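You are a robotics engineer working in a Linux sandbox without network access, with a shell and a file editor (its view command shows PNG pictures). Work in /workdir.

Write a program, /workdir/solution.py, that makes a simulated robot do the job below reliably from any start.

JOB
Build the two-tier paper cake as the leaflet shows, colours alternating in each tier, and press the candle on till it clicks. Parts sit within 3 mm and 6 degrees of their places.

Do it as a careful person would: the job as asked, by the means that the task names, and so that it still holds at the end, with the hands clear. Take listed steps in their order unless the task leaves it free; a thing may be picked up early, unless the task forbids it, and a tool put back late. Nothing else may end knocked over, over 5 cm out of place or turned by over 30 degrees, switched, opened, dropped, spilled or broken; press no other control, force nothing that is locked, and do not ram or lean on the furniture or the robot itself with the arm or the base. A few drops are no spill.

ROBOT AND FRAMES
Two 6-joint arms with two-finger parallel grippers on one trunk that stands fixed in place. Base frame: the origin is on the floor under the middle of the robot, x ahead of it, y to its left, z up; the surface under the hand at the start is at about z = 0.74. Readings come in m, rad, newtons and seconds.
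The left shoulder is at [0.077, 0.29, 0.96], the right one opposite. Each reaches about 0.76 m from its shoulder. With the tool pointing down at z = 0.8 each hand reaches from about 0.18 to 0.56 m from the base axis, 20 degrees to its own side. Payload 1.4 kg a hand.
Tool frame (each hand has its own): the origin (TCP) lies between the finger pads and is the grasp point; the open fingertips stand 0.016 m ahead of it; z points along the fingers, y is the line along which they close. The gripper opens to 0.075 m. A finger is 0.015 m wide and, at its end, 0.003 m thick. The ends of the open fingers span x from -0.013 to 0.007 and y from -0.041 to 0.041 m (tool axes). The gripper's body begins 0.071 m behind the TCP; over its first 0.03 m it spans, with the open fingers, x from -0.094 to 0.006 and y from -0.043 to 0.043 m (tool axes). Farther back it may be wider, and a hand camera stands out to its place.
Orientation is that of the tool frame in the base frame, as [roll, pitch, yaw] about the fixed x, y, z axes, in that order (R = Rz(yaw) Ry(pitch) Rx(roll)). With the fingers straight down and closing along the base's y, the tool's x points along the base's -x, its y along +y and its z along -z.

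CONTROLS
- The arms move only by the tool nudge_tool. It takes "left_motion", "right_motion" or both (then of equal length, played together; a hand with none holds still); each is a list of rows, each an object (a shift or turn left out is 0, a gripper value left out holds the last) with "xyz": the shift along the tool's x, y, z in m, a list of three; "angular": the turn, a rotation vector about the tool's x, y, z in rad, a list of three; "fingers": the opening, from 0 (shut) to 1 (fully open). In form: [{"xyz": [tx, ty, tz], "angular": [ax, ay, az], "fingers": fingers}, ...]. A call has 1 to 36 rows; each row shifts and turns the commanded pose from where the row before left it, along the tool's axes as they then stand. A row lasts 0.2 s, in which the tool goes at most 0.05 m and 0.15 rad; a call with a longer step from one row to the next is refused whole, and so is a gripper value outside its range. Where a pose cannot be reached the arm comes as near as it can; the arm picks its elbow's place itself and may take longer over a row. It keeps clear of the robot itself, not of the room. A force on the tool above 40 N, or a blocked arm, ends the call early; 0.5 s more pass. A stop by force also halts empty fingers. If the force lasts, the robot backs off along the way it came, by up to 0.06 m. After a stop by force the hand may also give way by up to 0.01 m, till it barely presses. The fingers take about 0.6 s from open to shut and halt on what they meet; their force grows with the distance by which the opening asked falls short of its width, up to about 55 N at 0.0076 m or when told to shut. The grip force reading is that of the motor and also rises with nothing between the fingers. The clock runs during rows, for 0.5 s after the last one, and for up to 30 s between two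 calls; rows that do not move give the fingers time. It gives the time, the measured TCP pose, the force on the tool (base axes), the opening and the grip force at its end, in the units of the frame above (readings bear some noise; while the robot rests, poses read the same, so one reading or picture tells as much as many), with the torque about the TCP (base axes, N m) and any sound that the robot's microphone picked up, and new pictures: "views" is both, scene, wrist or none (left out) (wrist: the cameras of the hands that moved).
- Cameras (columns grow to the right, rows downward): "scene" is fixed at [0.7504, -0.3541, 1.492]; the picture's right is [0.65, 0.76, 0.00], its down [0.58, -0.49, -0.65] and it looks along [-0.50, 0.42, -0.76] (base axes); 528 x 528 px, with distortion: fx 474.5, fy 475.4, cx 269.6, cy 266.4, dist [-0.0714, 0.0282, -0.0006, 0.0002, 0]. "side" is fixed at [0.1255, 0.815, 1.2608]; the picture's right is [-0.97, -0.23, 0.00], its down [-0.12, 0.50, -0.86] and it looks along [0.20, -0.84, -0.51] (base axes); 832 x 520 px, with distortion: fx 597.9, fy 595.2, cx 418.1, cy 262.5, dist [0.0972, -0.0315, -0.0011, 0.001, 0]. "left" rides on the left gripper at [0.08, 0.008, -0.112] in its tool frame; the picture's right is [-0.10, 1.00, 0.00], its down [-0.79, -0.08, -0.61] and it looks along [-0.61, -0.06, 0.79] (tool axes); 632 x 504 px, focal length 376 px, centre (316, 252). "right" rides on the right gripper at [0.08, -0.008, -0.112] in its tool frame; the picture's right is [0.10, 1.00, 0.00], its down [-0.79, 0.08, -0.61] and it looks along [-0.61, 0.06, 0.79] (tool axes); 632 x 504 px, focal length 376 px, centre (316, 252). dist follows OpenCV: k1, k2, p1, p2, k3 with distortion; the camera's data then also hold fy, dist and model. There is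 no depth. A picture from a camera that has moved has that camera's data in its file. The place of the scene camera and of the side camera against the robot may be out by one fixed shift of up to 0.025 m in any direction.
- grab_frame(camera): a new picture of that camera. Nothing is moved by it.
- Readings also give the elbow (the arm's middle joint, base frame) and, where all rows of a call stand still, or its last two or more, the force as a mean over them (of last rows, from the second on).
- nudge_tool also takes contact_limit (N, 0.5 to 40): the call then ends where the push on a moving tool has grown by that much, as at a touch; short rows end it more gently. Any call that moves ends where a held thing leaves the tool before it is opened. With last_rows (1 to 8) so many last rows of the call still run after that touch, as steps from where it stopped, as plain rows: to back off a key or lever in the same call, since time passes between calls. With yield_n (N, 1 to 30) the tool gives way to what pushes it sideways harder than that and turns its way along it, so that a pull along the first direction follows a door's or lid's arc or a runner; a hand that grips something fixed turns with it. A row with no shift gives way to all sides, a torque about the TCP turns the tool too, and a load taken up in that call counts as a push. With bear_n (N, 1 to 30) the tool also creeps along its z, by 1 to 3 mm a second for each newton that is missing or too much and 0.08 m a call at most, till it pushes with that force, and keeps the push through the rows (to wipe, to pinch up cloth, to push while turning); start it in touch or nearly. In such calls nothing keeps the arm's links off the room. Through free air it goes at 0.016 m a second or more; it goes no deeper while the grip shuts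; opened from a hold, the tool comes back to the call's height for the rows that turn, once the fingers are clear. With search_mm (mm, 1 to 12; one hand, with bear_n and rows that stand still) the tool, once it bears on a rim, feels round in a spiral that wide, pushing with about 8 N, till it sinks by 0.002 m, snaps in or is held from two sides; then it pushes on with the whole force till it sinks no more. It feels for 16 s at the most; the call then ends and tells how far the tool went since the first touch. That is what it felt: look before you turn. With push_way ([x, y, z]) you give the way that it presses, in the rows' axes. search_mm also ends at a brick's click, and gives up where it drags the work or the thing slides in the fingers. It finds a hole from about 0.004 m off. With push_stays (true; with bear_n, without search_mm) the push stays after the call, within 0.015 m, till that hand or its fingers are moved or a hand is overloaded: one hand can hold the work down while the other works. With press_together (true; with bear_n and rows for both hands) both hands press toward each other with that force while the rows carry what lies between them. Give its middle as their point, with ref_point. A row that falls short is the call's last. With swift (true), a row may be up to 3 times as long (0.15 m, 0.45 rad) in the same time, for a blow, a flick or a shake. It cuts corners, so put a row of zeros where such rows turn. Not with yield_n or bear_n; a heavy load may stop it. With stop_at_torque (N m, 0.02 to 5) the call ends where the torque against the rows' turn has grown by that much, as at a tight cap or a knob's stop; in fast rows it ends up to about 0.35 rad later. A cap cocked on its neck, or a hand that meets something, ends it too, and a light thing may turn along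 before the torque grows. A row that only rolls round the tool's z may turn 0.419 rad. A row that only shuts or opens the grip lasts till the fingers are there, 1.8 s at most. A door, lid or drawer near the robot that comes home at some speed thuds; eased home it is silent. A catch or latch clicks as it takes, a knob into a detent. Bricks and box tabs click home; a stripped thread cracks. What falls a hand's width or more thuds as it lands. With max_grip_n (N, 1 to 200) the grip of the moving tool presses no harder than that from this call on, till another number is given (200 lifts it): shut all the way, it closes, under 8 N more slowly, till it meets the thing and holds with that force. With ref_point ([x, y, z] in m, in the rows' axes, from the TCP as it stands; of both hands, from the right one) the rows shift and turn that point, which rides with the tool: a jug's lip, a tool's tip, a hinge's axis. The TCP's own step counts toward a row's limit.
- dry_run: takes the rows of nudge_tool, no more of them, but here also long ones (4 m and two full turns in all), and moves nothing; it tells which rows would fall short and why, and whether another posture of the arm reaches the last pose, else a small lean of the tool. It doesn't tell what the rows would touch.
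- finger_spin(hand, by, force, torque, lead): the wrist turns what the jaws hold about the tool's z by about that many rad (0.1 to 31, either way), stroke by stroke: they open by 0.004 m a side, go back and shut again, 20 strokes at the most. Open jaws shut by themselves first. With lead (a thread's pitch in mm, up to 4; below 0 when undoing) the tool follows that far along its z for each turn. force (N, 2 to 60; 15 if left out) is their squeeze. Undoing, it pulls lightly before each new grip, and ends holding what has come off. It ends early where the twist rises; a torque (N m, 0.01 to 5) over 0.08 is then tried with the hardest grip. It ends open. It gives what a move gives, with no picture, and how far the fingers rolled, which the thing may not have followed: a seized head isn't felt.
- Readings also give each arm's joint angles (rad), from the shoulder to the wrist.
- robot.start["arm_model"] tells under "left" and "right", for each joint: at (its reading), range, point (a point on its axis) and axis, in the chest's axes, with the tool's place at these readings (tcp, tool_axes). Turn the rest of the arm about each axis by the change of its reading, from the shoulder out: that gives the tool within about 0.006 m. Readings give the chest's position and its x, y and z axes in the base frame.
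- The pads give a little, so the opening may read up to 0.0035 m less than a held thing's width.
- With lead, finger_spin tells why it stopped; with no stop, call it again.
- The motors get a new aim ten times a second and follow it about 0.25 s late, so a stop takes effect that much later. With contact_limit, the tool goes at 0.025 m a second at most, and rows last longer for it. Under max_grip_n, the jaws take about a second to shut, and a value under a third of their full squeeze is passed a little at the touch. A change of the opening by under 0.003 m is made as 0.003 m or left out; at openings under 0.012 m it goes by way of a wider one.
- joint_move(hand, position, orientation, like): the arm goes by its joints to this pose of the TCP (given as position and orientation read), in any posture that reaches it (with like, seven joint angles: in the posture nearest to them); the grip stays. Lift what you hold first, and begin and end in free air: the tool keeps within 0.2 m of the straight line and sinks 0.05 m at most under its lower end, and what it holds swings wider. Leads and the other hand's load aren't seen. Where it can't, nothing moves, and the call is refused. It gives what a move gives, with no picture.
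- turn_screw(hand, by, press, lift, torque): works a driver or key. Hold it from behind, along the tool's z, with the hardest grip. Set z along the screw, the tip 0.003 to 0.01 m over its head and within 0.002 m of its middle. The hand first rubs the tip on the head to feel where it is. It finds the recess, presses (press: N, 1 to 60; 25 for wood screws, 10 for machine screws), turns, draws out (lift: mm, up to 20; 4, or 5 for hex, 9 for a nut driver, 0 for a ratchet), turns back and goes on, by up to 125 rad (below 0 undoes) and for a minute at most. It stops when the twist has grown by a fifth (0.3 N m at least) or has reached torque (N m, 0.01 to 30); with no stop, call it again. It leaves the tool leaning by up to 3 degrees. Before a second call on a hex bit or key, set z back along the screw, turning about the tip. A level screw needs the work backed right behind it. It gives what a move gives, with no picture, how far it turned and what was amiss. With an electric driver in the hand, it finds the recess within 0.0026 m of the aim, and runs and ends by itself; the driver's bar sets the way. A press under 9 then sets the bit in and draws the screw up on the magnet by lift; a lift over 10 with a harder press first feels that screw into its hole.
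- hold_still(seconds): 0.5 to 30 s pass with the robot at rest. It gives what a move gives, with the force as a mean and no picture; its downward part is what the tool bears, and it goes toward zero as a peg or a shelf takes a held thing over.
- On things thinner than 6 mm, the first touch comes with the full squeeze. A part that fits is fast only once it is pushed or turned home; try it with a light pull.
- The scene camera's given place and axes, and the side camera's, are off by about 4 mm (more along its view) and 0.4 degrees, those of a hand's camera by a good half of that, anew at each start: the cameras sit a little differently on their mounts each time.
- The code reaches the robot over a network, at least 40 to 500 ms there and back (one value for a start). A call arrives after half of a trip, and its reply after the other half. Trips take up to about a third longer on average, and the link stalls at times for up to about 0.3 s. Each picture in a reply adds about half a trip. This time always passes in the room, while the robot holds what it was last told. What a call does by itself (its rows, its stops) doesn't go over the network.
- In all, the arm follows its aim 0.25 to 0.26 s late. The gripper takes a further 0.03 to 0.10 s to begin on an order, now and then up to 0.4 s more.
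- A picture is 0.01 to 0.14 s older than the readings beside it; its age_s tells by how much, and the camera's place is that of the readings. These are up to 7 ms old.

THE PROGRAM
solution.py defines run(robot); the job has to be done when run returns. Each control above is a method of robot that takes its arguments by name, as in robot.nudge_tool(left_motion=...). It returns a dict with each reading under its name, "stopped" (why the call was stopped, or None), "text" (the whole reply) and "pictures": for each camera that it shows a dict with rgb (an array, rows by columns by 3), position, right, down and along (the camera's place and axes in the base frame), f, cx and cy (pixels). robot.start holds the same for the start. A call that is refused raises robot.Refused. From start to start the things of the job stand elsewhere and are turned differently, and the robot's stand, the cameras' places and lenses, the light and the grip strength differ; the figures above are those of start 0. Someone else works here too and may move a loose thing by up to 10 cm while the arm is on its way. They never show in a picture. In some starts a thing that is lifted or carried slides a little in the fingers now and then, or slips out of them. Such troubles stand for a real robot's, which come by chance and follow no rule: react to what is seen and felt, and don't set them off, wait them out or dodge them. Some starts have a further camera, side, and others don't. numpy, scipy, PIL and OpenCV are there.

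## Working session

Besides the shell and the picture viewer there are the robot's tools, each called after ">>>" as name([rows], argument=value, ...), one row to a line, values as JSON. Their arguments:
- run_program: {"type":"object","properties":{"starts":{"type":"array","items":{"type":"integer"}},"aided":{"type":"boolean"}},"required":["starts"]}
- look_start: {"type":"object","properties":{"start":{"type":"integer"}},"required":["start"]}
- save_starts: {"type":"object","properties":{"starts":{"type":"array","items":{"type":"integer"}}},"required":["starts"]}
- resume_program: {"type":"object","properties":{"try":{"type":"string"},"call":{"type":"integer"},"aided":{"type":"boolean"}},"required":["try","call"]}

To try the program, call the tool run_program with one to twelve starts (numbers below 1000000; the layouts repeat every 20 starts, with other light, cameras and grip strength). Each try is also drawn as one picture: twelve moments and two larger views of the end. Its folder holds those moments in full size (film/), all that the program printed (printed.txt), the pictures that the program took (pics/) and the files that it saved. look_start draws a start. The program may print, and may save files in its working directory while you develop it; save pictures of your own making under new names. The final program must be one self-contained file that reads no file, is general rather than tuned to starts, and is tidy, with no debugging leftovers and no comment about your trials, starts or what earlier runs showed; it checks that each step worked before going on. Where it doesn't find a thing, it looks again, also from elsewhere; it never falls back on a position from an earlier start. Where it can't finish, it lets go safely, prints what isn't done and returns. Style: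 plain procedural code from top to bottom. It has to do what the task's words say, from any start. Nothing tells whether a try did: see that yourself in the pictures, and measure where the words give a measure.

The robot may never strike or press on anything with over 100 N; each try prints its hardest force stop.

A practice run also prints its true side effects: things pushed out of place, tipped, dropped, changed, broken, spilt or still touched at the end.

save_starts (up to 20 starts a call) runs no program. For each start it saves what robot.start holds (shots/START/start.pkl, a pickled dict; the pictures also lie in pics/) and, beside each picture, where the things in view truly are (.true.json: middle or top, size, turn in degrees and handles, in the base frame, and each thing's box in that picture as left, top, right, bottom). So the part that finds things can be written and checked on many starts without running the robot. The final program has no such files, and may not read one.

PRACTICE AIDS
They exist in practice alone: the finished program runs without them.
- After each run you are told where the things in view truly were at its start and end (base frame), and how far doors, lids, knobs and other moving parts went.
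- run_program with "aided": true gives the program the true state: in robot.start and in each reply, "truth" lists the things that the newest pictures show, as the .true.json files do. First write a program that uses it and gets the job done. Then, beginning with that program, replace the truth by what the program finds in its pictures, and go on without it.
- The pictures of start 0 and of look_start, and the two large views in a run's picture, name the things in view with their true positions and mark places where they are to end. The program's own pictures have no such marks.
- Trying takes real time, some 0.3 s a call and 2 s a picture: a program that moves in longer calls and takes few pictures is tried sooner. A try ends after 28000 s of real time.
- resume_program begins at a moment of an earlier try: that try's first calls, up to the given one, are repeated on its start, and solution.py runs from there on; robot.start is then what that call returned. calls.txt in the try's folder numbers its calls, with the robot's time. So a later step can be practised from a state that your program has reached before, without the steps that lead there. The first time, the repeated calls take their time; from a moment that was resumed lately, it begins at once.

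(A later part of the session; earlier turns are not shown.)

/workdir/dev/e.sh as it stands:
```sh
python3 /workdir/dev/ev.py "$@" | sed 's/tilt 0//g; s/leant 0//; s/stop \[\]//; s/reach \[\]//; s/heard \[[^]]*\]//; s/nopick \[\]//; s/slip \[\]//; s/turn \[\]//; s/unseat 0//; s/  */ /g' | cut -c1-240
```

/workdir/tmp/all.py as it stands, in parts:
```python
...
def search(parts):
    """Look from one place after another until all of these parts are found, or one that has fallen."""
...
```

>>> run_program(starts=[222,242,253,254,255,259,262,246,249,250,252,257], aided=true)

```text
start 222: the program ran to its end; ended at 1001 s after 529 calls; force stops 0; side effects: none; picture: runs/033_start222/film.png
truly, at the start (base frame, m): gold cake drum middle [0.493, 0.075, 0.804], turned -92.0 degrees; large pink cake wedge middle [0.379, 0.247, 0.772], turned -2.0 degrees; large brown cake wedge middle [0.385, 0.327, 0.772], turned 178.0 degrees; large pink cake wedge middle [0.479, 0.324, 0.772], turned -2.0 degrees; large brown cake wedge middle [0.384, 0.407, 0.772], turned -2.0 degrees; large pink cake wedge middle [0.485, 0.404, 0.772], turned 178.0 degrees; large brown cake wedge middle [0.48, 0.244, 0.772], turned 178.0 degrees; large pink cake wedge middle [0.575, 0.24, 0.772], turned -2.0 degrees; large brown cake wedge middle [0.581, 0.32, 0.772], turned 178.0 degrees; small tier board middle [0.557, -0.247, 0.778], turned -78.0 degrees; small yellow cake wedge middle [0.364, -0.093, 0.768], turned 7.0 degrees; small white cake wedge middle [0.362, -0.172, 0.768], turned -9.0 degrees; small yellow cake wedge middle [0.434, -0.095, 0.768], turned -13.0 degrees; small white cake wedge middle [0.359, -0.253, 0.768], turned 4.0 degrees; small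 yellow cake wedge middle [0.429, -0.256, 0.768], turned 10.0 degrees; small white cake wedge middle [0.432, -0.175, 0.768], turned -6.0 degrees
truly, at the end (base frame, m): gold cake drum middle [0.493, 0.075, 0.804], turned -92.0 degrees; large pink cake wedge middle [0.495, 0.124, 0.784], turned 89.0 degrees; large brown cake wedge middle [0.456, 0.04, 0.784], turned -136.0 degrees; large pink cake wedge middle [0.444, 0.077, 0.784], turned 178.0 degrees; large brown cake wedge middle [0.527, 0.039, 0.784], turned -47.0 degrees; large pink cake wedge middle [0.491, 0.025, 0.784], turned -91.0 degrees; large brown cake wedge middle [0.458, 0.112, 0.784], turned 133.0 degrees; large pink cake wedge middle [0.543, 0.073, 0.784], turned -2.0 degrees; large brown cake wedge middle [0.529, 0.108, 0.784], turned 44.0 degrees; small tier board middle [0.494, 0.075, 0.823], turned -32.0 degrees; small yellow cake wedge middle [0.467, 0.092, 0.824], turned 147.0 degrees; small white cake wedge middle [0.495, 0.106, 0.824], turned 88.0 degrees; small yellow cake wedge middle [0.521, 0.089, 0.824], turned 28.0 degrees; small white cake wedge middle [0.465, 0.06, 0.824], turned -153.0 degrees; small yellow cake wedge middle [0.491, 0.043, 0.824], turned -92.0 degrees; small white cake wedge middle [0.519, 0.057, 0.824], turned -32.0 degrees
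The cake is built and the candle is on.
calls 529 cpu 93

start 242: the program ran to its end; ended at 1427 s after 702 calls; force stops 0; side effects: none; picture: runs/033_start242/film.png
truly, at the start (base frame, m): gold cake drum middle [0.493, 0.075, 0.804], turned -92.0 degrees; large pink cake wedge middle [0.379, 0.247, 0.772], turned -2.0 degrees; large brown cake wedge middle [0.385, 0.327, 0.772], turned 178.0 degrees; large pink cake wedge middle [0.479, 0.324, 0.772], turned -2.0 degrees; large brown cake wedge middle [0.384, 0.407, 0.772], turned -2.0 degrees; large pink cake wedge middle [0.485, 0.404, 0.772], turned 178.0 degrees; large brown cake wedge middle [0.48, 0.244, 0.772], turned 178.0 degrees; large pink cake wedge middle [0.575, 0.24, 0.772], turned -2.0 degrees; large brown cake wedge middle [0.581, 0.32, 0.772], turned 178.0 degrees; small tier board middle [0.557, -0.247, 0.778], turned -78.0 degrees; small yellow cake wedge middle [0.364, -0.093, 0.768], turned 7.0 degrees; small white cake wedge middle [0.362, -0.172, 0.768], turned -9.0 degrees; small yellow cake wedge middle [0.434, -0.095, 0.768], turned -13.0 degrees; small white cake wedge middle [0.359, -0.253, 0.768], turned 4.0 degrees; small yellow cake wedge middle [0.429, -0.256, 0.768], turned 10.0 degrees; small white cake wedge middle [0.432, -0.175, 0.768], turned -6.0 degrees
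truly, at the end (base frame, m): gold cake drum middle [0.493, 0.075, 0.804], turned -92.0 degrees; large pink cake wedge middle [0.496, 0.124, 0.784], turned 88.0 degrees; large brown cake wedge middle [0.46, 0.112, 0.784], turned 132.0 degrees; large pink cake wedge middle [0.444, 0.078, 0.784], turned 177.0 degrees; large brown cake wedge middle [0.525, 0.038, 0.784], turned -48.0 degrees; large pink cake wedge middle [0.49, 0.025, 0.784], turned -93.0 degrees; large brown cake wedge middle [0.457, 0.042, 0.784], turned -138.0 degrees; large pink cake wedge middle [0.542, 0.071, 0.784], turned -3.0 degrees; large brown cake wedge middle [0.53, 0.107, 0.784], turned 43.0 degrees; small tier board middle [0.492, 0.075, 0.823], turned -31.0 degrees; small yellow cake wedge middle [0.466, 0.092, 0.824], turned 145.0 degrees; small white cake wedge middle [0.494, 0.107, 0.824], turned 85.0 degrees; small yellow cake wedge middle [0.521, 0.089, 0.824], turned 28.0 degrees; small white cake wedge middle [0.465, 0.061, 0.824], turned -155.0 degrees; small yellow cake wedge middle [0.491, 0.043, 0.824], turned -93.0 degrees; small white cake wedge middle [0.519, 0.057, 0.824], turned -34.0 degrees
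The cake is built and the candle is on.
calls 702 cpu 98

start 253: the program ran to its end; ended at 1542 s after 724 calls; force stops 0; side effects: none; picture: runs/033_start253/film.png
truly, at the start (base frame, m): gold cake drum middle [0.55, 0.11, 0.804], turned -90.0 degrees; large pink cake wedge middle [0.43, 0.278, 0.772], turned 0.0 degrees; large brown cake wedge middle [0.433, 0.358, 0.772], turned -180.0 degrees; large pink cake wedge middle [0.528, 0.358, 0.772], turned 0.0 degrees; large brown cake wedge middle [0.43, 0.438, 0.772], turned 0.0 degrees; large pink cake wedge middle [0.531, 0.438, 0.772], turned -180.0 degrees; large brown cake wedge middle [0.532, 0.278, 0.772], turned -180.0 degrees; large pink cake wedge middle [0.626, 0.278, 0.772], turned 0.0 degrees; large brown cake wedge middle [0.629, 0.358, 0.772], turned -180.0 degrees; small tier board middle [0.622, -0.193, 0.778], turned 171.0 degrees; small yellow cake wedge middle [0.427, -0.062, 0.768], turned 9.0 degrees; small white cake wedge middle [0.427, -0.141, 0.768], turned -7.0 degrees; small yellow cake wedge middle [0.497, -0.061, 0.768], turned -11.0 degrees; small white cake wedge middle [0.427, -0.222, 0.768], turned 6.0 degrees; small yellow cake wedge middle [0.496, -0.178, 0.768], turned -148.0 degrees; small white cake wedge middle [0.657, -0.073, 0.768], turned 1.0 degrees
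truly, at the end (base frame, m): gold cake drum middle [0.55, 0.11, 0.804], turned -90.0 degrees; large pink cake wedge middle [0.548, 0.16, 0.784], turned 91.0 degrees; large brown cake wedge middle [0.583, 0.146, 0.784], turned 46.0 degrees; large pink cake wedge middle [0.501, 0.11, 0.784], turned -180.0 degrees; large brown cake wedge middle [0.586, 0.075, 0.784], turned -44.0 degrees; large pink cake wedge middle [0.549, 0.06, 0.784], turned -90.0 degrees; large brown cake wedge middle [0.514, 0.145, 0.784], turned 136.0 degrees; large pink cake wedge middle [0.599, 0.111, 0.784], turned 1.0 degrees; large brown cake wedge middle [0.514, 0.075, 0.784], turned -135.0 degrees; small tier board middle [0.551, 0.11, 0.823], turned -161.0 degrees; small yellow cake wedge middle [0.522, 0.126, 0.824], turned 150.0 degrees; small white cake wedge middle [0.578, 0.096, 0.824], turned -30.0 degrees; small yellow cake wedge middle [0.578, 0.126, 0.824], turned 30.0 degrees; small white cake wedge middle [0.524, 0.094, 0.824], turned -149.0 degrees; small yellow cake wedge middle [0.551, 0.079, 0.824], turned -89.0 degrees; small white cake wedge middle [0.55, 0.142, 0.824], turned 90.0 degrees
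the pink part slipped out of the fingers
The cake is built and the candle is on.
calls 724 cpu 180

start 254: the program ran to its end; ended at 1174 s after 589 calls; force stops 0; side effects: none; picture: runs/033_start254/film.png
truly, at the start (base frame, m): gold cake drum middle [0.505, 0.076, 0.804], turned -90.0 degrees; large pink cake wedge middle [0.386, 0.245, 0.772], turned 0.0 degrees; large brown cake wedge middle [0.39, 0.325, 0.772], turned 180.0 degrees; large pink cake wedge middle [0.485, 0.324, 0.772], turned 0.0 degrees; large brown cake wedge middle [0.387, 0.405, 0.772], turned 0.0 degrees; large pink cake wedge middle [0.488, 0.404, 0.772], turned 180.0 degrees; large brown cake wedge middle [0.488, 0.244, 0.772], turned 180.0 degrees; large pink cake wedge middle [0.582, 0.244, 0.772], turned 0.0 degrees; large brown cake wedge middle [0.586, 0.324, 0.772], turned 180.0 degrees; small tier board middle [0.552, -0.224, 0.778], turned -90.0 degrees; small yellow cake wedge middle [0.381, -0.096, 0.768], turned 9.0 degrees; small white cake wedge middle [0.381, -0.175, 0.768], turned -7.0 degrees; small yellow cake wedge middle [0.451, -0.095, 0.768], turned -11.0 degrees; small white cake wedge middle [0.381, -0.256, 0.768], turned 6.0 degrees; small yellow cake wedge middle [0.451, -0.256, 0.768], turned 12.0 degrees; small white cake wedge middle [0.451, -0.175, 0.768], turned -4.0 degrees
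truly, at the end (base frame, m): gold cake drum middle [0.505, 0.076, 0.804], turned -90.0 degrees; large pink cake wedge middle [0.504, 0.026, 0.784], turned -91.0 degrees; large brown cake wedge middle [0.47, 0.041, 0.784], turned -135.0 degrees; large pink cake wedge middle [0.504, 0.125, 0.784], turned 90.0 degrees; large brown cake wedge middle [0.539, 0.041, 0.784], turned -46.0 degrees; large pink cake wedge middle [0.455, 0.076, 0.784], turned -180.0 degrees; large brown cake wedge middle [0.541, 0.11, 0.784], turned 45.0 degrees; large pink cake wedge middle [0.555, 0.075, 0.784], turned 0.0 degrees; large brown cake wedge middle [0.47, 0.11, 0.784], turned 135.0 degrees; small tier board middle [0.505, 0.076, 0.823], turned -59.0 degrees; small yellow cake wedge middle [0.476, 0.092, 0.824], turned 151.0 degrees; small white cake wedge middle [0.504, 0.107, 0.824], turned 91.0 degrees; small yellow cake wedge middle [0.532, 0.092, 0.824], turned 31.0 degrees; small white cake wedge middle [0.478, 0.061, 0.824], turned -149.0 degrees; small yellow cake wedge middle [0.506, 0.044, 0.824], turned -89.0 degrees; small white cake wedge middle [0.531, 0.06, 0.824], turned -29.0 degrees
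the yellow part slipped out of the fingers
The cake is built and the candle is on.
calls 589 cpu 140

start 255: the program ran to its end; ended at 1194 s after 561 calls; force stops 0; side effects: none; picture: runs/033_start255/film.png
truly, at the start (base frame, m): gold cake drum middle [0.493, 0.062, 0.804], turned -91.0 degrees; large pink cake wedge middle [0.375, 0.231, 0.772], turned -1.0 degrees; large brown cake wedge middle [0.379, 0.311, 0.772], turned 179.0 degrees; large pink cake wedge middle [0.474, 0.311, 0.772], turned -1.0 degrees; large brown cake wedge middle [0.376, 0.391, 0.772], turned -1.0 degrees; large pink cake wedge middle [0.477, 0.39, 0.772], turned 179.0 degrees; large brown cake wedge middle [0.476, 0.23, 0.772], turned 179.0 degrees; large pink cake wedge middle [0.571, 0.23, 0.772], turned -1.0 degrees; large brown cake wedge middle [0.575, 0.31, 0.772], turned 179.0 degrees; small tier board middle [0.559, -0.225, 0.778], turned -71.0 degrees; small yellow cake wedge middle [0.369, -0.109, 0.768], turned 8.0 degrees; small white cake wedge middle [0.368, -0.188, 0.768], turned -8.0 degrees; small yellow cake wedge middle [0.439, -0.109, 0.768], turned -12.0 degrees; small white cake wedge middle [0.367, -0.269, 0.768], turned 5.0 degrees; small yellow cake wedge middle [0.437, -0.27, 0.768], turned 11.0 degrees; small white cake wedge middle [0.438, -0.189, 0.768], turned -5.0 degrees
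truly, at the end (base frame, m): gold cake drum middle [0.493, 0.062, 0.804], turned -91.0 degrees; large pink cake wedge middle [0.492, 0.013, 0.784], turned -90.0 degrees; large brown cake wedge middle [0.527, 0.098, 0.784], turned 46.0 degrees; large pink cake wedge middle [0.491, 0.112, 0.784], turned 90.0 degrees; large brown cake wedge middle [0.527, 0.028, 0.784], turned -45.0 degrees; large pink cake wedge middle [0.443, 0.063, 0.784], turned -180.0 degrees; large brown cake wedge middle [0.457, 0.027, 0.784], turned -135.0 degrees; large pink cake wedge middle [0.542, 0.063, 0.784], turned 0.0 degrees; large brown cake wedge middle [0.457, 0.098, 0.784], turned 135.0 degrees; small tier board middle [0.493, 0.063, 0.823], turned -40.0 degrees; small yellow cake wedge middle [0.52, 0.078, 0.824], turned 29.0 degrees; small white cake wedge middle [0.492, 0.094, 0.824], turned 88.0 degrees; small yellow cake wedge middle [0.491, 0.031, 0.824], turned -91.0 degrees; small white cake wedge middle [0.519, 0.046, 0.824], turned -29.0 degrees; small yellow cake wedge middle [0.465, 0.08, 0.824], turned 148.0 degrees; small white cake wedge middle [0.465, 0.048, 0.824], turned -152.0 degrees
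The cake is built and the candle is on.
calls 561 cpu 91

start 259: the program ran to its end; ended at 1383 s after 645 calls; force stops 0; side effects: none; picture: runs/033_start259/film.png
truly, at the start (base frame, m): gold cake drum middle [0.512, 0.069, 0.804], turned 102.0 degrees; large pink cake wedge middle [0.436, 0.242, 0.772], turned -2.0 degrees; large brown cake wedge middle [0.442, 0.321, 0.772], turned 178.0 degrees; large pink cake wedge middle [0.537, 0.318, 0.772], turned -2.0 degrees; large brown cake wedge middle [0.442, 0.401, 0.772], turned -2.0 degrees; large pink cake wedge middle [0.543, 0.398, 0.772], turned 178.0 degrees; large brown cake wedge middle [0.537, 0.238, 0.772], turned 178.0 degrees; large pink cake wedge middle [0.632, 0.235, 0.772], turned -2.0 degrees; large brown cake wedge middle [0.638, 0.314, 0.772], turned 178.0 degrees; small tier board middle [0.587, -0.232, 0.778], turned -92.0 degrees; small yellow cake wedge middle [0.42, -0.099, 0.768], turned 7.0 degrees; small white cake wedge middle [0.418, -0.178, 0.768], turned -9.0 degrees; small yellow cake wedge middle [0.49, -0.1, 0.768], turned -13.0 degrees; small white cake wedge middle [0.415, -0.258, 0.768], turned 4.0 degrees; small yellow cake wedge middle [0.485, -0.261, 0.768], turned 10.0 degrees; small white cake wedge middle [0.487, -0.18, 0.768], turned -6.0 degrees
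truly, at the end (base frame, m): gold cake drum middle [0.512, 0.069, 0.804], turned 102.0 degrees; large pink cake wedge middle [0.513, 0.118, 0.784], turned 89.0 degrees; large brown cake wedge middle [0.548, 0.103, 0.784], turned 44.0 degrees; large pink cake wedge middle [0.51, 0.019, 0.784], turned -92.0 degrees; large brown cake wedge middle [0.547, 0.034, 0.784], turned -46.0 degrees; large pink cake wedge middle [0.463, 0.07, 0.784], turned 178.0 degrees; large brown cake wedge middle [0.477, 0.105, 0.784], turned 134.0 degrees; large pink cake wedge middle [0.562, 0.067, 0.784], turned -1.0 degrees; large brown cake wedge middle [0.476, 0.033, 0.784], turned -137.0 degrees; small tier board middle [0.512, 0.069, 0.823], turned -42.0 degrees; small yellow cake wedge middle [0.54, 0.085, 0.824], turned 30.0 degrees; small white cake wedge middle [0.512, 0.1, 0.824], turned 89.0 degrees; small yellow cake wedge middle [0.511, 0.037, 0.824], turned -92.0 degrees; small white cake wedge middle [0.483, 0.055, 0.824], turned -151.0 degrees; small yellow cake wedge middle [0.484, 0.086, 0.824], turned 149.0 degrees; small white cake wedge middle [0.539, 0.053, 0.824], turned -30.0 degrees
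The cake is built and the candle is on.
calls 645 cpu 119

start 262: the program ran to its end; ended at 1164 s after 583 calls; force stops 0; side effects: none; picture: runs/033_start262/film.png
truly, at the start (base frame, m): gold cake drum middle [0.493, 0.075, 0.804], turned -92.0 degrees; large pink cake wedge middle [0.379, 0.247, 0.772], turned -2.0 degrees; large brown cake wedge middle [0.385, 0.327, 0.772], turned 178.0 degrees; large pink cake wedge middle [0.479, 0.323, 0.772], turned -2.0 degrees; large brown cake wedge middle [0.384, 0.407, 0.772], turned -2.0 degrees; large pink cake wedge middle [0.485, 0.403, 0.772], turned 178.0 degrees; large brown cake wedge middle [0.48, 0.243, 0.772], turned 178.0 degrees; large pink cake wedge middle [0.575, 0.24, 0.772], turned -2.0 degrees; large brown cake wedge middle [0.581, 0.32, 0.772], turned 178.0 degrees; small tier board middle [0.557, -0.248, 0.778], turned -78.0 degrees; small yellow cake wedge middle [0.364, -0.093, 0.768], turned 7.0 degrees; small white cake wedge middle [0.362, -0.173, 0.768], turned -9.0 degrees; small yellow cake wedge middle [0.434, -0.095, 0.768], turned -13.0 degrees; small white cake wedge middle [0.359, -0.253, 0.768], turned 4.0 degrees; small yellow cake wedge middle [0.429, -0.256, 0.768], turned 10.0 degrees; small white cake wedge middle [0.432, -0.175, 0.768], turned -6.0 degrees
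truly, at the end (base frame, m): gold cake drum middle [0.493, 0.075, 0.804], turned -92.0 degrees; large pink cake wedge middle [0.494, 0.125, 0.784], turned 89.0 degrees; large brown cake wedge middle [0.457, 0.041, 0.784], turned -137.0 degrees; large pink cake wedge middle [0.444, 0.076, 0.784], turned 178.0 degrees; large brown cake wedge middle [0.527, 0.04, 0.784], turned -46.0 degrees; large pink cake wedge middle [0.491, 0.025, 0.784], turned -91.0 degrees; large brown cake wedge middle [0.459, 0.111, 0.784], turned 134.0 degrees; large pink cake wedge middle [0.543, 0.074, 0.784], turned -1.0 degrees; large brown cake wedge middle [0.529, 0.11, 0.784], turned 44.0 degrees; small tier board middle [0.493, 0.075, 0.823], turned -33.0 degrees; small yellow cake wedge middle [0.466, 0.092, 0.824], turned 148.0 degrees; small white cake wedge middle [0.493, 0.105, 0.824], turned 88.0 degrees; small yellow cake wedge middle [0.52, 0.09, 0.824], turned 29.0 degrees; small white cake wedge middle [0.464, 0.059, 0.824], turned -152.0 degrees; small yellow cake wedge middle [0.491, 0.043, 0.824], turned -91.0 degrees; small white cake wedge middle [0.519, 0.058, 0.824], turned -29.0 degrees
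The cake is built and the candle is on.
calls 583 cpu 91

start 246: the program ran to its end; ended at 1270 s after 713 calls; force stops 0; side effects: none; picture: runs/033_start246/film.png
truly, at the start (base frame, m): gold cake drum middle [0.441, 0.109, 0.804], turned -107.0 degrees; large pink cake wedge middle [0.373, 0.281, 0.772], turned -1.0 degrees; large brown cake wedge middle [0.377, 0.361, 0.772], turned 179.0 degrees; large pink cake wedge middle [0.472, 0.36, 0.772], turned -1.0 degrees; large brown cake wedge middle [0.375, 0.441, 0.772], turned -1.0 degrees; large pink cake wedge middle [0.476, 0.44, 0.772], turned 179.0 degrees; large brown cake wedge middle [0.475, 0.28, 0.772], turned 179.0 degrees; large pink cake wedge middle [0.569, 0.279, 0.772], turned -1.0 degrees; large brown cake wedge middle [0.573, 0.359, 0.772], turned 179.0 degrees; small tier board middle [0.536, -0.188, 0.778], turned -91.0 degrees; small yellow cake wedge middle [0.367, -0.059, 0.768], turned 8.0 degrees; small white cake wedge middle [0.366, -0.138, 0.768], turned -8.0 degrees; small yellow cake wedge middle [0.437, -0.059, 0.768], turned -12.0 degrees; small white cake wedge middle [0.365, -0.219, 0.768], turned 5.0 degrees; small yellow cake wedge middle [0.435, -0.254, 0.768], turned -80.0 degrees; small white cake wedge middle [0.436, -0.139, 0.768], turned -5.0 degrees
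truly, at the end (base frame, m): gold cake drum middle [0.441, 0.109, 0.804], turned -107.0 degrees; large pink cake wedge middle [0.441, 0.059, 0.784], turned -90.0 degrees; large brown cake wedge middle [0.475, 0.074, 0.784], turned -45.0 degrees; large pink cake wedge middle [0.49, 0.109, 0.784], turned 0.0 degrees; large brown cake wedge middle [0.476, 0.143, 0.784], turned 45.0 degrees; large pink cake wedge middle [0.442, 0.158, 0.784], turned 90.0 degrees; large brown cake wedge middle [0.406, 0.074, 0.784], turned -135.0 degrees; large pink cake wedge middle [0.392, 0.11, 0.784], turned -180.0 degrees; large brown cake wedge middle [0.406, 0.145, 0.784], turned 135.0 degrees; small tier board middle [0.441, 0.109, 0.823], turned -75.0 degrees; small yellow cake wedge middle [0.47, 0.125, 0.824], turned 29.0 degrees; small white cake wedge middle [0.469, 0.094, 0.824], turned -30.0 degrees; small yellow cake wedge middle [0.414, 0.126, 0.824], turned 150.0 degrees; small white cake wedge middle [0.414, 0.094, 0.824], turned -151.0 degrees; small yellow cake wedge middle [0.441, 0.079, 0.824], turned -91.0 degrees; small white cake wedge middle [0.441, 0.141, 0.824], turned 89.0 degrees
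The cake is built and the candle is on.
calls 713 cpu 127

start 249: the program ran to its end; ended at 1418 s after 691 calls; force stops 0; side effects: none; picture: runs/033_start249/film.png
truly, at the start (base frame, m): gold cake drum middle [0.438, -0.029, 0.804], turned -88.0 degrees; large pink cake wedge middle [0.313, 0.135, 0.772], turned 2.0 degrees; large brown cake wedge middle [0.314, 0.215, 0.772], turned -178.0 degrees; large pink cake wedge middle [0.408, 0.218, 0.772], turned 2.0 degrees; large brown cake wedge middle [0.308, 0.295, 0.772], turned 2.0 degrees; large pink cake wedge middle [0.409, 0.298, 0.772], turned -178.0 degrees; large brown cake wedge middle [0.414, 0.138, 0.772], turned -178.0 degrees; large pink cake wedge middle [0.509, 0.142, 0.772], turned 2.0 degrees; large brown cake wedge middle [0.51, 0.222, 0.772], turned -178.0 degrees; small tier board middle [0.496, -0.327, 0.778], turned -88.0 degrees; small yellow cake wedge middle [0.321, -0.205, 0.768], turned 11.0 degrees; small white cake wedge middle [0.324, -0.285, 0.768], turned -5.0 degrees; small yellow cake wedge middle [0.391, -0.202, 0.768], turned -9.0 degrees; small white cake wedge middle [0.327, -0.365, 0.768], turned 8.0 degrees; small yellow cake wedge middle [0.397, -0.363, 0.768], turned 14.0 degrees; small white cake wedge middle [0.394, -0.282, 0.768], turned -2.0 degrees
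truly, at the end (base frame, m): gold cake drum middle [0.438, -0.029, 0.804], turned -88.0 degrees; large pink cake wedge middle [0.439, -0.078, 0.784], turned -89.0 degrees; large brown cake wedge middle [0.474, -0.063, 0.784], turned -44.0 degrees; large pink cake wedge middle [0.438, 0.02, 0.784], turned 92.0 degrees; large brown cake wedge middle [0.472, 0.007, 0.784], turned 47.0 degrees; large pink cake wedge middle [0.388, -0.029, 0.784], turned -179.0 degrees; large brown cake wedge middle [0.403, -0.063, 0.784], turned -134.0 degrees; large pink cake wedge middle [0.487, -0.028, 0.784], turned 1.0 degrees; large brown cake wedge middle [0.402, 0.006, 0.784], turned 136.0 degrees; small tier board middle [0.439, -0.029, 0.823], turned 134.0 degrees; small yellow cake wedge middle [0.41, -0.013, 0.824], turned 150.0 degrees; small white cake wedge middle [0.411, -0.045, 0.824], turned -150.0 degrees; small yellow cake wedge middle [0.439, -0.061, 0.824], turned -90.0 degrees; small white cake wedge middle [0.466, -0.044, 0.824], turned -31.0 degrees; small yellow cake wedge middle [0.465, -0.013, 0.824], turned 30.0 degrees; small white cake wedge middle [0.438, 0.002, 0.824], turned 90.0 degrees
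the brown part slipped out of the fingers
The cake is built and the candle is on.
calls 691 cpu 145

start 250: the program ran to its end; ended at 923 s after 526 calls; force stops 0; side effects: none; picture: runs/033_start250/film.png
truly, at the start (base frame, m): gold cake drum middle [0.385, 0.097, 0.804], turned -90.0 degrees; large pink cake wedge middle [0.265, 0.265, 0.772], turned 0.0 degrees; large brown cake wedge middle [0.269, 0.345, 0.772], turned 180.0 degrees; large pink cake wedge middle [0.364, 0.345, 0.772], turned 0.0 degrees; large brown cake wedge middle [0.266, 0.425, 0.772], turned 0.0 degrees; large pink cake wedge middle [0.367, 0.425, 0.772], turned 180.0 degrees; large brown cake wedge middle [0.367, 0.265, 0.772], turned 180.0 degrees; large pink cake wedge middle [0.461, 0.264, 0.772], turned 0.0 degrees; large brown cake wedge middle [0.465, 0.344, 0.772], turned 180.0 degrees; small tier board middle [0.432, -0.203, 0.778], turned -90.0 degrees; small yellow cake wedge middle [0.261, -0.075, 0.768], turned 9.0 degrees; small white cake wedge middle [0.261, -0.155, 0.768], turned -7.0 degrees; small yellow cake wedge middle [0.331, -0.075, 0.768], turned -11.0 degrees; small white cake wedge middle [0.261, -0.235, 0.768], turned 6.0 degrees; small yellow cake wedge middle [0.331, -0.236, 0.768], turned 12.0 degrees; small white cake wedge middle [0.331, -0.155, 0.768], turned -4.0 degrees
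truly, at the end (base frame, m): gold cake drum middle [0.385, 0.097, 0.804], turned -90.0 degrees; large pink cake wedge middle [0.386, 0.146, 0.784], turned 90.0 degrees; large brown cake wedge middle [0.349, 0.132, 0.784], turned 135.0 degrees; large pink cake wedge middle [0.383, 0.048, 0.784], turned -91.0 degrees; large brown cake wedge middle [0.42, 0.131, 0.784], turned 45.0 degrees; large pink cake wedge middle [0.335, 0.098, 0.784], turned 179.0 degrees; large brown cake wedge middle [0.419, 0.06, 0.784], turned -46.0 degrees; large pink cake wedge middle [0.434, 0.097, 0.784], turned 0.0 degrees; large brown cake wedge middle [0.349, 0.062, 0.784], turned -136.0 degrees; small tier board middle [0.384, 0.097, 0.823], turned -105.0 degrees; small yellow cake wedge middle [0.412, 0.113, 0.824], turned 30.0 degrees; small white cake wedge middle [0.411, 0.081, 0.824], turned -30.0 degrees; small yellow cake wedge middle [0.384, 0.066, 0.824], turned -90.0 degrees; small white cake wedge middle [0.357, 0.081, 0.824], turned -149.0 degrees; small yellow cake wedge middle [0.356, 0.112, 0.824], turned 150.0 degrees; small white cake wedge middle [0.383, 0.13, 0.824], turned 90.0 degrees
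The cake is built and the candle is on.
calls 526 cpu 94

start 252: the program ran to its end; ended at 1235 s after 660 calls; force stops 0; side effects: none; picture: runs/033_start252/film.png
truly, at the start (base frame, m): gold cake drum middle [0.447, 0.093, 0.804], turned -90.0 degrees; large pink cake wedge middle [0.327, 0.261, 0.772], turned 0.0 degrees; large brown cake wedge middle [0.33, 0.341, 0.772], turned -180.0 degrees; large pink cake wedge middle [0.425, 0.341, 0.772], turned 0.0 degrees; large brown cake wedge middle [0.326, 0.421, 0.772], turned 0.0 degrees; large pink cake wedge middle [0.428, 0.421, 0.772], turned -180.0 degrees; large brown cake wedge middle [0.428, 0.261, 0.772], turned -180.0 degrees; large pink cake wedge middle [0.523, 0.261, 0.772], turned 0.0 degrees; large brown cake wedge middle [0.526, 0.341, 0.772], turned -180.0 degrees; small tier board middle [0.519, -0.245, 0.777], turned -32.0 degrees; small yellow cake wedge middle [0.325, -0.08, 0.768], turned 9.0 degrees; small white cake wedge middle [0.325, -0.159, 0.768], turned -7.0 degrees; small yellow cake wedge middle [0.395, -0.078, 0.768], turned -11.0 degrees; small white cake wedge middle [0.326, -0.24, 0.768], turned 6.0 degrees; small yellow cake wedge middle [0.396, -0.24, 0.768], turned 12.0 degrees; small white cake wedge middle [0.395, -0.159, 0.768], turned -4.0 degrees
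truly, at the end (base frame, m): gold cake drum middle [0.447, 0.093, 0.804], turned -90.0 degrees; large pink cake wedge middle [0.447, 0.044, 0.784], turned -89.0 degrees; large brown cake wedge middle [0.413, 0.057, 0.784], turned -134.0 degrees; large pink cake wedge middle [0.397, 0.092, 0.784], turned -178.0 degrees; large brown cake wedge middle [0.482, 0.059, 0.784], turned -45.0 degrees; large pink cake wedge middle [0.446, 0.142, 0.784], turned 91.0 degrees; large brown cake wedge middle [0.481, 0.129, 0.784], turned 45.0 degrees; large pink cake wedge middle [0.497, 0.095, 0.784], turned 1.0 degrees; large brown cake wedge middle [0.41, 0.128, 0.784], turned 137.0 degrees; small tier board middle [0.447, 0.093, 0.823], turned 11.0 degrees; small yellow cake wedge middle [0.474, 0.109, 0.824], turned 30.0 degrees; small white cake wedge middle [0.447, 0.124, 0.824], turned 88.0 degrees; small yellow cake wedge middle [0.446, 0.061, 0.824], turned -91.0 degrees; small white cake wedge middle [0.42, 0.077, 0.824], turned -151.0 degrees; small yellow cake wedge middle [0.419, 0.11, 0.824], turned 149.0 degrees; small white cake wedge middle [0.473, 0.076, 0.824], turned -31.0 degrees
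the pink part slipped out of the fingers
the brown part slipped out of the fingers
The cake is built and the candle is on.
calls 660 cpu 136

start 257: the program ran to its end; ended at 1110 s after 525 calls; force stops 0; side effects: none; picture: runs/033_start257/film.png
truly, at the start (base frame, m): gold cake drum middle [0.4, 0.119, 0.804], turned -92.0 degrees; large pink cake wedge middle [0.285, 0.291, 0.772], turned -2.0 degrees; large brown cake wedge middle [0.291, 0.371, 0.772], turned 178.0 degrees; large pink cake wedge middle [0.386, 0.368, 0.772], turned -2.0 degrees; large brown cake wedge middle [0.29, 0.451, 0.772], turned -2.0 degrees; large pink cake wedge middle [0.392, 0.448, 0.772], turned 178.0 degrees; large brown cake wedge middle [0.387, 0.288, 0.772], turned 178.0 degrees; large pink cake wedge middle [0.481, 0.285, 0.772], turned -2.0 degrees; large brown cake wedge middle [0.487, 0.365, 0.772], turned 178.0 degrees; small tier board middle [0.465, -0.207, 0.778], turned 68.0 degrees; small yellow cake wedge middle [0.271, -0.049, 0.768], turned 7.0 degrees; small white cake wedge middle [0.269, -0.128, 0.768], turned -9.0 degrees; small yellow cake wedge middle [0.341, -0.05, 0.768], turned -13.0 degrees; small white cake wedge middle [0.266, -0.209, 0.768], turned 4.0 degrees; small yellow cake wedge middle [0.336, -0.211, 0.768], turned 10.0 degrees; small white cake wedge middle [0.339, -0.131, 0.768], turned -6.0 degrees
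truly, at the end (base frame, m): gold cake drum middle [0.424, 0.073, 0.804], turned -91.0 degrees; large pink cake wedge middle [0.422, 0.023, 0.784], turned -92.0 degrees; large brown cake wedge middle [0.457, 0.037, 0.784], turned -47.0 degrees; large pink cake wedge middle [0.473, 0.072, 0.784], turned -2.0 degrees; large brown cake wedge middle [0.46, 0.107, 0.784], turned 43.0 degrees; large pink cake wedge middle [0.374, 0.075, 0.784], turned 179.0 degrees; large brown cake wedge middle [0.387, 0.039, 0.784], turned -136.0 degrees; large pink cake wedge middle [0.425, 0.122, 0.784], turned 89.0 degrees; large brown cake wedge middle [0.389, 0.108, 0.784], turned 134.0 degrees; small tier board middle [0.423, 0.074, 0.823], turned -49.0 degrees; small yellow cake wedge middle [0.423, 0.043, 0.824], turned -90.0 degrees; small white cake wedge middle [0.423, 0.105, 0.824], turned 89.0 degrees; small yellow cake wedge middle [0.45, 0.089, 0.824], turned 29.0 degrees; small white cake wedge middle [0.397, 0.057, 0.824], turned -150.0 degrees; small yellow cake wedge middle [0.396, 0.09, 0.824], turned 150.0 degrees; small white cake wedge middle [0.45, 0.058, 0.824], turned -31.0 degrees
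The cake is built and the candle is on.
calls 525 cpu 94
```

```bash
cd /workdir && bash dev/e.sh 033; python3 - <<'E'
import glob,re
out=[];n=0
for f in sorted(glob.glob('/workdir/runs/0[1-3]*/trace.txt')):
    k=0;ev=[];last=None;pt=0
    for l in open(f):
        if 'PICK True' in l: k+=1;pt=float(l.split()[1])
        if ' PLAN ' in l and len(l.split())>4: last=l.split()[4]
        if 'left the tool' in l: ev.append((k,last.split('#')[0],re.search(r'row (\d+)',l).group(1)))
    if k>=14: n+=1
    if ev: out.append((f.split('/')[3][4:],ev))
print(n)
for o in out: print(*o)
E
```

```text
033_start222 large 8/8 max 1.5mm 1.1deg small 6/6 max 0.9mm 1.4deg phase -1.3 | plans 16 relay 0 insp 5 trim 0 est 1.0/1.0 [] OK
033_start242 large 8/8 max 1.2mm 1.6deg small 6/6 max 0.8mm 1.8deg phase 0.5 | plans 18 relay 0 insp 6 trim 1 turn ['2.9', '0.0'] nopick ['110', '503'] est 1.2/1.9 [] OK
033_start246 large 8/8 max 0.7mm 0.6deg small 6/6 max 1.7mm 0.6deg phase 0.2 | plans 19 relay 0 insp 6 trim 0 nopick ['483', '674'] est 1.6/0.9 [] OK
033_start249 large 8/8 max 1.5mm 1.3deg small 6/6 max 0.8mm 1.9deg phase 0.2 | plans 19 relay 2 insp 7 trim 3 turn ['-2.7', '-0.2'] nopick ['223'] slip ['205'] est 1.9/1.7 [] OK
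033_start250 large 8/8 max 1.7mm 1.0deg small 6/6 max 2.2mm 0.5deg phase 1.5 | plans 16 relay 0 insp 5 trim 0 est 1.4/1.1 [] OK
033_start252 large 8/8 max 1.5mm 1.3deg small 6/6 max 1.4mm 1.2deg phase -2.1 | plans 21 relay 3 insp 7 trim 0 nopick ['256'] slip ['62', '244'] est 1.4/1.0 [] OK
033_start253 large 8/8 max 1.7mm 0.7deg small 6/6 max 1.3mm 1.1deg phase 0.4 | plans 23 relay 5 insp 5 trim 1 nopick ['87', '189'] slip ['179'] est 1.8/1.1 [] OK
033_start254 large 8/8 max 1.4mm 0.7deg small 6/6 max 1.6mm 0.5deg phase 0.8 | plans 19 relay 2 insp 5 trim 0 slip ['313'] est 1.3/0.9 [] OK
033_start255 large 8/8 max 1.9mm 0.8deg small 6/6 max 1.9mm 2.5deg phase -1.8 | plans 16 relay 0 insp 5 trim 0 est 1.5/1.9 [] OK
033_start257 large 8/8 max 1.5mm 0.7deg small 6/6 max 2.0mm 1.1deg phase 1.8 | plans 16 relay 0 insp 5 trim 0 est 1.6/1.5 [] OK
033_start259 large 8/8 max 1.7mm 0.8deg small 6/6 max 1.7mm 1.4deg phase -0.2 | plans 17 relay 1 insp 6 trim 0 turn ['2.8', '0.2'] est 1.5/1.6 [] OK
033_start262 large 8/8 max 1.0mm 0.7deg small 6/6 max 2.0mm 2.8deg phase -0.5 | plans 16 relay 0 insp 6 trim 0 turn ['3.6', '0.3'] est 1.5/2.4 [] OKTraceback (most recent call last):
  File "<stdin>", line 8, in <module>
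AttributeError: 'NoneType' object has no attribute 'split'
```

```bash
cd /workdir && python3 - <<'E'
import glob,re
out=[];n=0
for f in sorted(glob.glob('/workdir/runs/0[1-3]*/trace.txt')):
    k=0;ev=[];last='?'
    for l in open(f):
        if 'PICK True' in l: k+=1
        if ' PLAN ' in l and len(l.split())>4: last=l.split()[4]
        if 'left the tool' in l: ev.append((k,last.split('#')[0],re.search(r'row (\d+)',l).group(1)))
    if k>=14: n+=1
    if ev: out.append((f.split('/')[3][4:],ev))
print(n)
print('; '.join('%s %s'%(a[5:],' '.join('%d/%s/r%s'%e for e in b)) for a,b in out))
E
awk '$1>=476 && $1<=486' runs/033_start246/trace.txt | cut -c1-130;  awk '$1>=600 && $1<=690' runs/033_start246/trace.txt | grep -v "look\|travel" | cut -c1-130; grep PLAN runs/033_start246/trace.txt | tail -9
```

```text
97
4 5/brown/r6 6/brown/r7; 0 2/pink/r8 8/brown/r8; 0 2/pink/r7; 0 18/?/r16 23/?/r6; 4 26/?/r12; 0 2/?/r6; 4 24/?/r7; 123 1/pink/r7; 130 4/pink/r6; 133 4/brown/r7; 51 5/brown/r6; 202 2/pink/r7 9/brown/r9; 225 7/brown/r15 7/brown/r3 7/brown/r7; 233 3/pink/r7; 249 4/brown/r7; 252 1/pink/r5 7/brown/r7; 253 4/pink/r7; 254 9/yellow/r7
 476  813.3 glide z891 [ 0.1 -0.4 -0.6 -0.   0.  -0. ] F [-0.2, -1.2, -0.2] gap 34.8
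 477  813.3 look right 3:0.62 4:0.60 6:0.60 7:0.58 8:0.53 9:0.78 
 477  813.3 SEATED 1:0.7/0.6 2:0.6/0.9 3:0.7/0.2 4:1.2/0.7 5:0.5/0.7 6:1.2/0.6 7:1.1/0.5 8:0.5/0.2 9:0.3/0.0 misfits []
 477  813.3 PLAN left yellow#11 seat 150 lean -9 spin 195 cost 0.73 cpu 2.6
 479  822.9 travel right [ 250. -360.  960.] [ 0.3 -0.9  1.6 -0.2 -0.   0.3] q [-0.23 -0.15  2.05  1.27  1.55 -0.2 ]
 482  832.8 travel left [379. -59. 846.] [-1.2  2.3 -0.8  0.4  0.2  0.4] q [ 0.9   0.79  1.22  1.08  1.4  -1.78]
 483  832.8 look left 0:0.75 5:0.68 11:0.76 12:0.81 13:0.67 14:0.79 15:0.66 
 483  832.8 PICK False gap 35.5 0.0
 485  837.5 glide z897 [-0.2  1.1 -1.   0.2  0.   0.2] F [-0.1, 1.1, 0.0] gap 35.5
 486  837.5 look left 0:0.74 1:0.86 5:0.71 11:0.77 13:0.66 14:0.81 15:0.67 
 486  837.5 SEATED 1:0.7/0.5 2:0.7/0.9 3:0.7/0.2 4:1.3/0.7 5:0.4/0.7 6:1.3/0.6 7:1.1/0.5 8:0.6/0.2 9:0.4/0.0 misfits []
 486  837.5 PLAN left yellow#11 seat 30 lean -9 spin 0 cost 0.29 cpu 2.7
 600 1049.8 RISE white -0.2 [-0.2  0.5 -0.2]
 602 1054.3 glide z897 [-0.2 -0.1  2.3 -0.3 -0.7  0.1] F [-0.1, 0.2, -0.1] gap 31.9
 603 1054.3 SEATED 1:0.8/0.6 2:0.5/0.8 3:0.5/0.2 4:1.1/0.5 5:0.2/0.8 6:1.4/0.7 7:1.2/0.4 8:0.8/0.2 9:0.7/0.1 10:1.6/1.3 11:0.3/0.2
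 603 1054.3 PLAN left white#15 seat 90 lean -26 spin 315 cost 1.77 cpu 1.5
 606 1063.4 glide z813 [-0.4  0.7 -0.6  0.2 -0.  -0.2] F [-0.2, 1.2, -0.6] gap 35.0
 607 1063.4 settle True 0 [-0.1  1.8 -0.3  0.2 -0.  -0.2]
 608 1065.5 glide z796 [-0.   0.1  0.9  0.1  0.1  0.1] F [-2.0, 2.6, -0.5] gap 35.0
 609 1065.5 settle True 0 [0.4 0.6 1.3 0.1 0.  0.1]
 612 1071.0 glide z818 [-0.1  0.2 -1.1  0.1  0.1 -0.1] F [-0.2, -0.5, 0.2] gap 18.6
 612 1071.0 PICK True gap 18.6 10.1
 615 1080.9 glide z891 [ 0.9 -0.7  0.8 -0.1 -0.1 -0.2] F [0.1, -0.6, 0.8] gap 18.6
 616 1080.9 settle True 0 [ 1.1 -0.6  1.  -0.  -0.1 -0.2]
 617 1083.5 glide z871 [ 1.2 -0.5  1.2 -0.1 -0.1 -0. ] F [0.7, 0.0, 0.5] gap 18.6
 618 1085.5 glide z864 [-0.7  0.1 -0.9  0.   0.1  0. ] F [-1.2, -0.3, 0.2] gap 18.6
 621 1088.6 settle True 2 [ 0.3 -0.3 -0.7 -0.  -0.1 -0.1]
 622 1090.6 glide z852 [ 0.7 -0.3  1.1 -0.1 -0.3 -0. ] F [-0.9, 0.8, 0.1] gap 18.6
 623 1090.6 RISE white -0.1 [-1.1 -1.1  0. ]
 625 1094.1 settle True 2 [ 0.1 -0.3  0.2  0.  -0.   0.1]
 627 1098.3 glide z899 [-0.2  0.   1.4 -0.2 -0.3  0. ] F [-0.7, 0.0, -1.4] gap 31.7
 628 1098.3 SEATED 1:0.9/0.6 2:0.5/0.8 3:0.5/0.3 4:1.1/0.5 5:0.2/0.8 6:1.4/0.8 7:1.2/0.4 8:0.8/0.2 9:0.7/0.1 10:1.3/0.5 11:0.2/0.3
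 628 1098.3 PLAN right white#14 seat 210 lean 18 spin 315 cost 2.04 cpu 0.7
 634 1114.4 glide z813 [-0.2 -1.   0.  -0.3 -0.3 -0.3] F [-0.4, -0.8, -0.2] gap 34.6
 635 1114.4 settle True 0 [-0.4 -1.  -0.2 -0.2 -0.3 -0.4]
 636 1116.4 glide z796 [-0.2 -0.2 -0.5  0.1  0.1  0.1] F [0.5, -0.2, 0.2] gap 34.6
 637 1116.4 settle True 0 [-0.2 -0.4 -0.6  0.2  0.2  0.1]
 640 1121.8 glide z816 [ 1.2 -0.1 -0.3 -0.   0.   0. ] F [1.6, 0.1, 0.5] gap 18.8
 640 1121.8 PICK True gap 18.8 13.0
 644 1137.3 glide z889 [-0.8 -0.5 -1.6 -0.1  0.5 -0.1] F [0.9, 1.3, 0.3] gap 18.8
 645 1137.3 settle True 0 [-1.  -0.5 -1.2 -0.1  0.6  0.1]
 646 1140.0 glide z869 [ 0.2 -0.2  0.5  0.2  0.1  0.1] F [0.6, 2.2, 0.5] gap 18.8
 647 1142.0 glide z862 [-1.1 -2.  -1.  -0.3  0.3  0. ] F [-1.8, -2.6, -0.2] gap 18.8
 651 1146.5 settle True 3 [ 0.2  0.5  0.9  0.2 -0.2 -0. ]
 652 1148.6 glide z849 [-0.2  0.4  1.3  0.1 -0.1  0.1] F [-1.7, -3.3, 0.2] gap 18.8
 653 1148.6 RISE white -0.0 [-1.2 -0.4  0. ]
 659 1157.2 settle True 6 [0.4 0.2 0.4 0.1 0.2 0.5]
 661 1161.4 glide z896 [-0.5 -1.4  0.7 -0.   0.  -0. ] F [-1.0, -1.5, -0.7] gap 31.7
 662 1161.4 SEATED 1:0.8/0.6 2:0.6/0.9 3:0.5/0.3 4:1.1/0.5 5:0.2/0.8 6:1.5/0.8 7:1.2/0.4 8:0.8/0.2 9:0.7/0.1 10:1.5/0.1 11:0.6/0.2
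 662 1161.4 INSPECT
 668 1177.0 SEATED 1:0.8/0.6 2:0.6/0.9 3:0.5/0.3 4:1.1/0.5 5:0.2/0.8 6:1.5/0.8 7:1.2/0.4 8:0.8/0.2 9:0.7/0.1 10:1.6/0.6 11:0.4/0.3
 668 1177.0 PLAN left candle#16 seat 0 lean -33 spin 345 cost 2.29 cpu 0.7
 671 1184.5 glide z835 [ 0.9  0.6  0.7 -0.  -0.  -0.1] F [0.7, -0.6, 0.1] gap 32.5
 672 1184.5 settle True 0 [-0.4  1.2  0.6  0.  -0.  -0.1]
 673 1188.4 glide z769 [-0.2  0.2  1.6 -0.1 -0.2 -0.2] F [-3.3, 3.1, -0.9] gap 32.5
 674 1188.4 PICK False gap 32.5 0.1
 676 1193.0 glide z823 [ 1.  -0.1  0.  -0.  -0.1  0.1] F [-1.0, 0.4, 0.3] gap 32.5
 677 1193.0 SEATED 1:0.8/0.6 2:0.6/0.9 3:0.5/0.3 4:1.1/0.5 5:0.2/0.8 6:1.5/0.8 7:1.2/0.4 8:0.8/0.2 9:0.7/0.1 10:1.6/0.6 11:0.4/0.3
 677 1193.0 PLAN right candle#16 seat 0 lean -33 spin 30 cost 2.57 cpu 0.7
 684 1212.9 glide z835 [ 0.1 -1.5 -1.  -0.   0.1 -0.2] F [0.2, -0.5, -0.1] gap 31.7
 685 1212.9 settle True 0 [ 0.6 -2.  -0.7 -0.1  0.1 -0.2]
 686 1216.8 glide z769 [ 1.1 -0.9  1.4 -0.   0.1 -0.1] F [2.0, 1.3, 0.6] gap 31.7
 689 1220.0 settle True 2 [ 0.8 -0.3  1.1 -0.  -0.1 -0.1]
 477  813.3 PLAN left yellow#11 seat 150 lean -9 spin 195 cost 0.73 cpu 2.6
 486  837.5 PLAN left yellow#11 seat 30 lean -9 spin 0 cost 0.29 cpu 2.7
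 513  887.3 PLAN left yellow#12 seat 150 lean 9 spin 75 cost 0.91 cpu 1.6
 543  943.0 PLAN right yellow#10 seat 270 lean 18 spin 15 cost 1.39 cpu 0.8
 579 1011.9 PLAN left white#13 seat 330 lean -18 spin 315 cost 1.12 cpu 2.4
 603 1054.3 PLAN left white#15 seat 90 lean -26 spin 315 cost 1.77 cpu 1.5
 628 1098.3 PLAN right white#14 seat 210 lean 18 spin 315 cost 2.04 cpu 0.7
 668 1177.0 PLAN left candle#16 seat 0 lean -33 spin 345 cost 2.29 cpu 0.7
 677 1193.0 PLAN right candle#16 seat 0 lean -33 spin 30 cost 2.57 cpu 0.7
```

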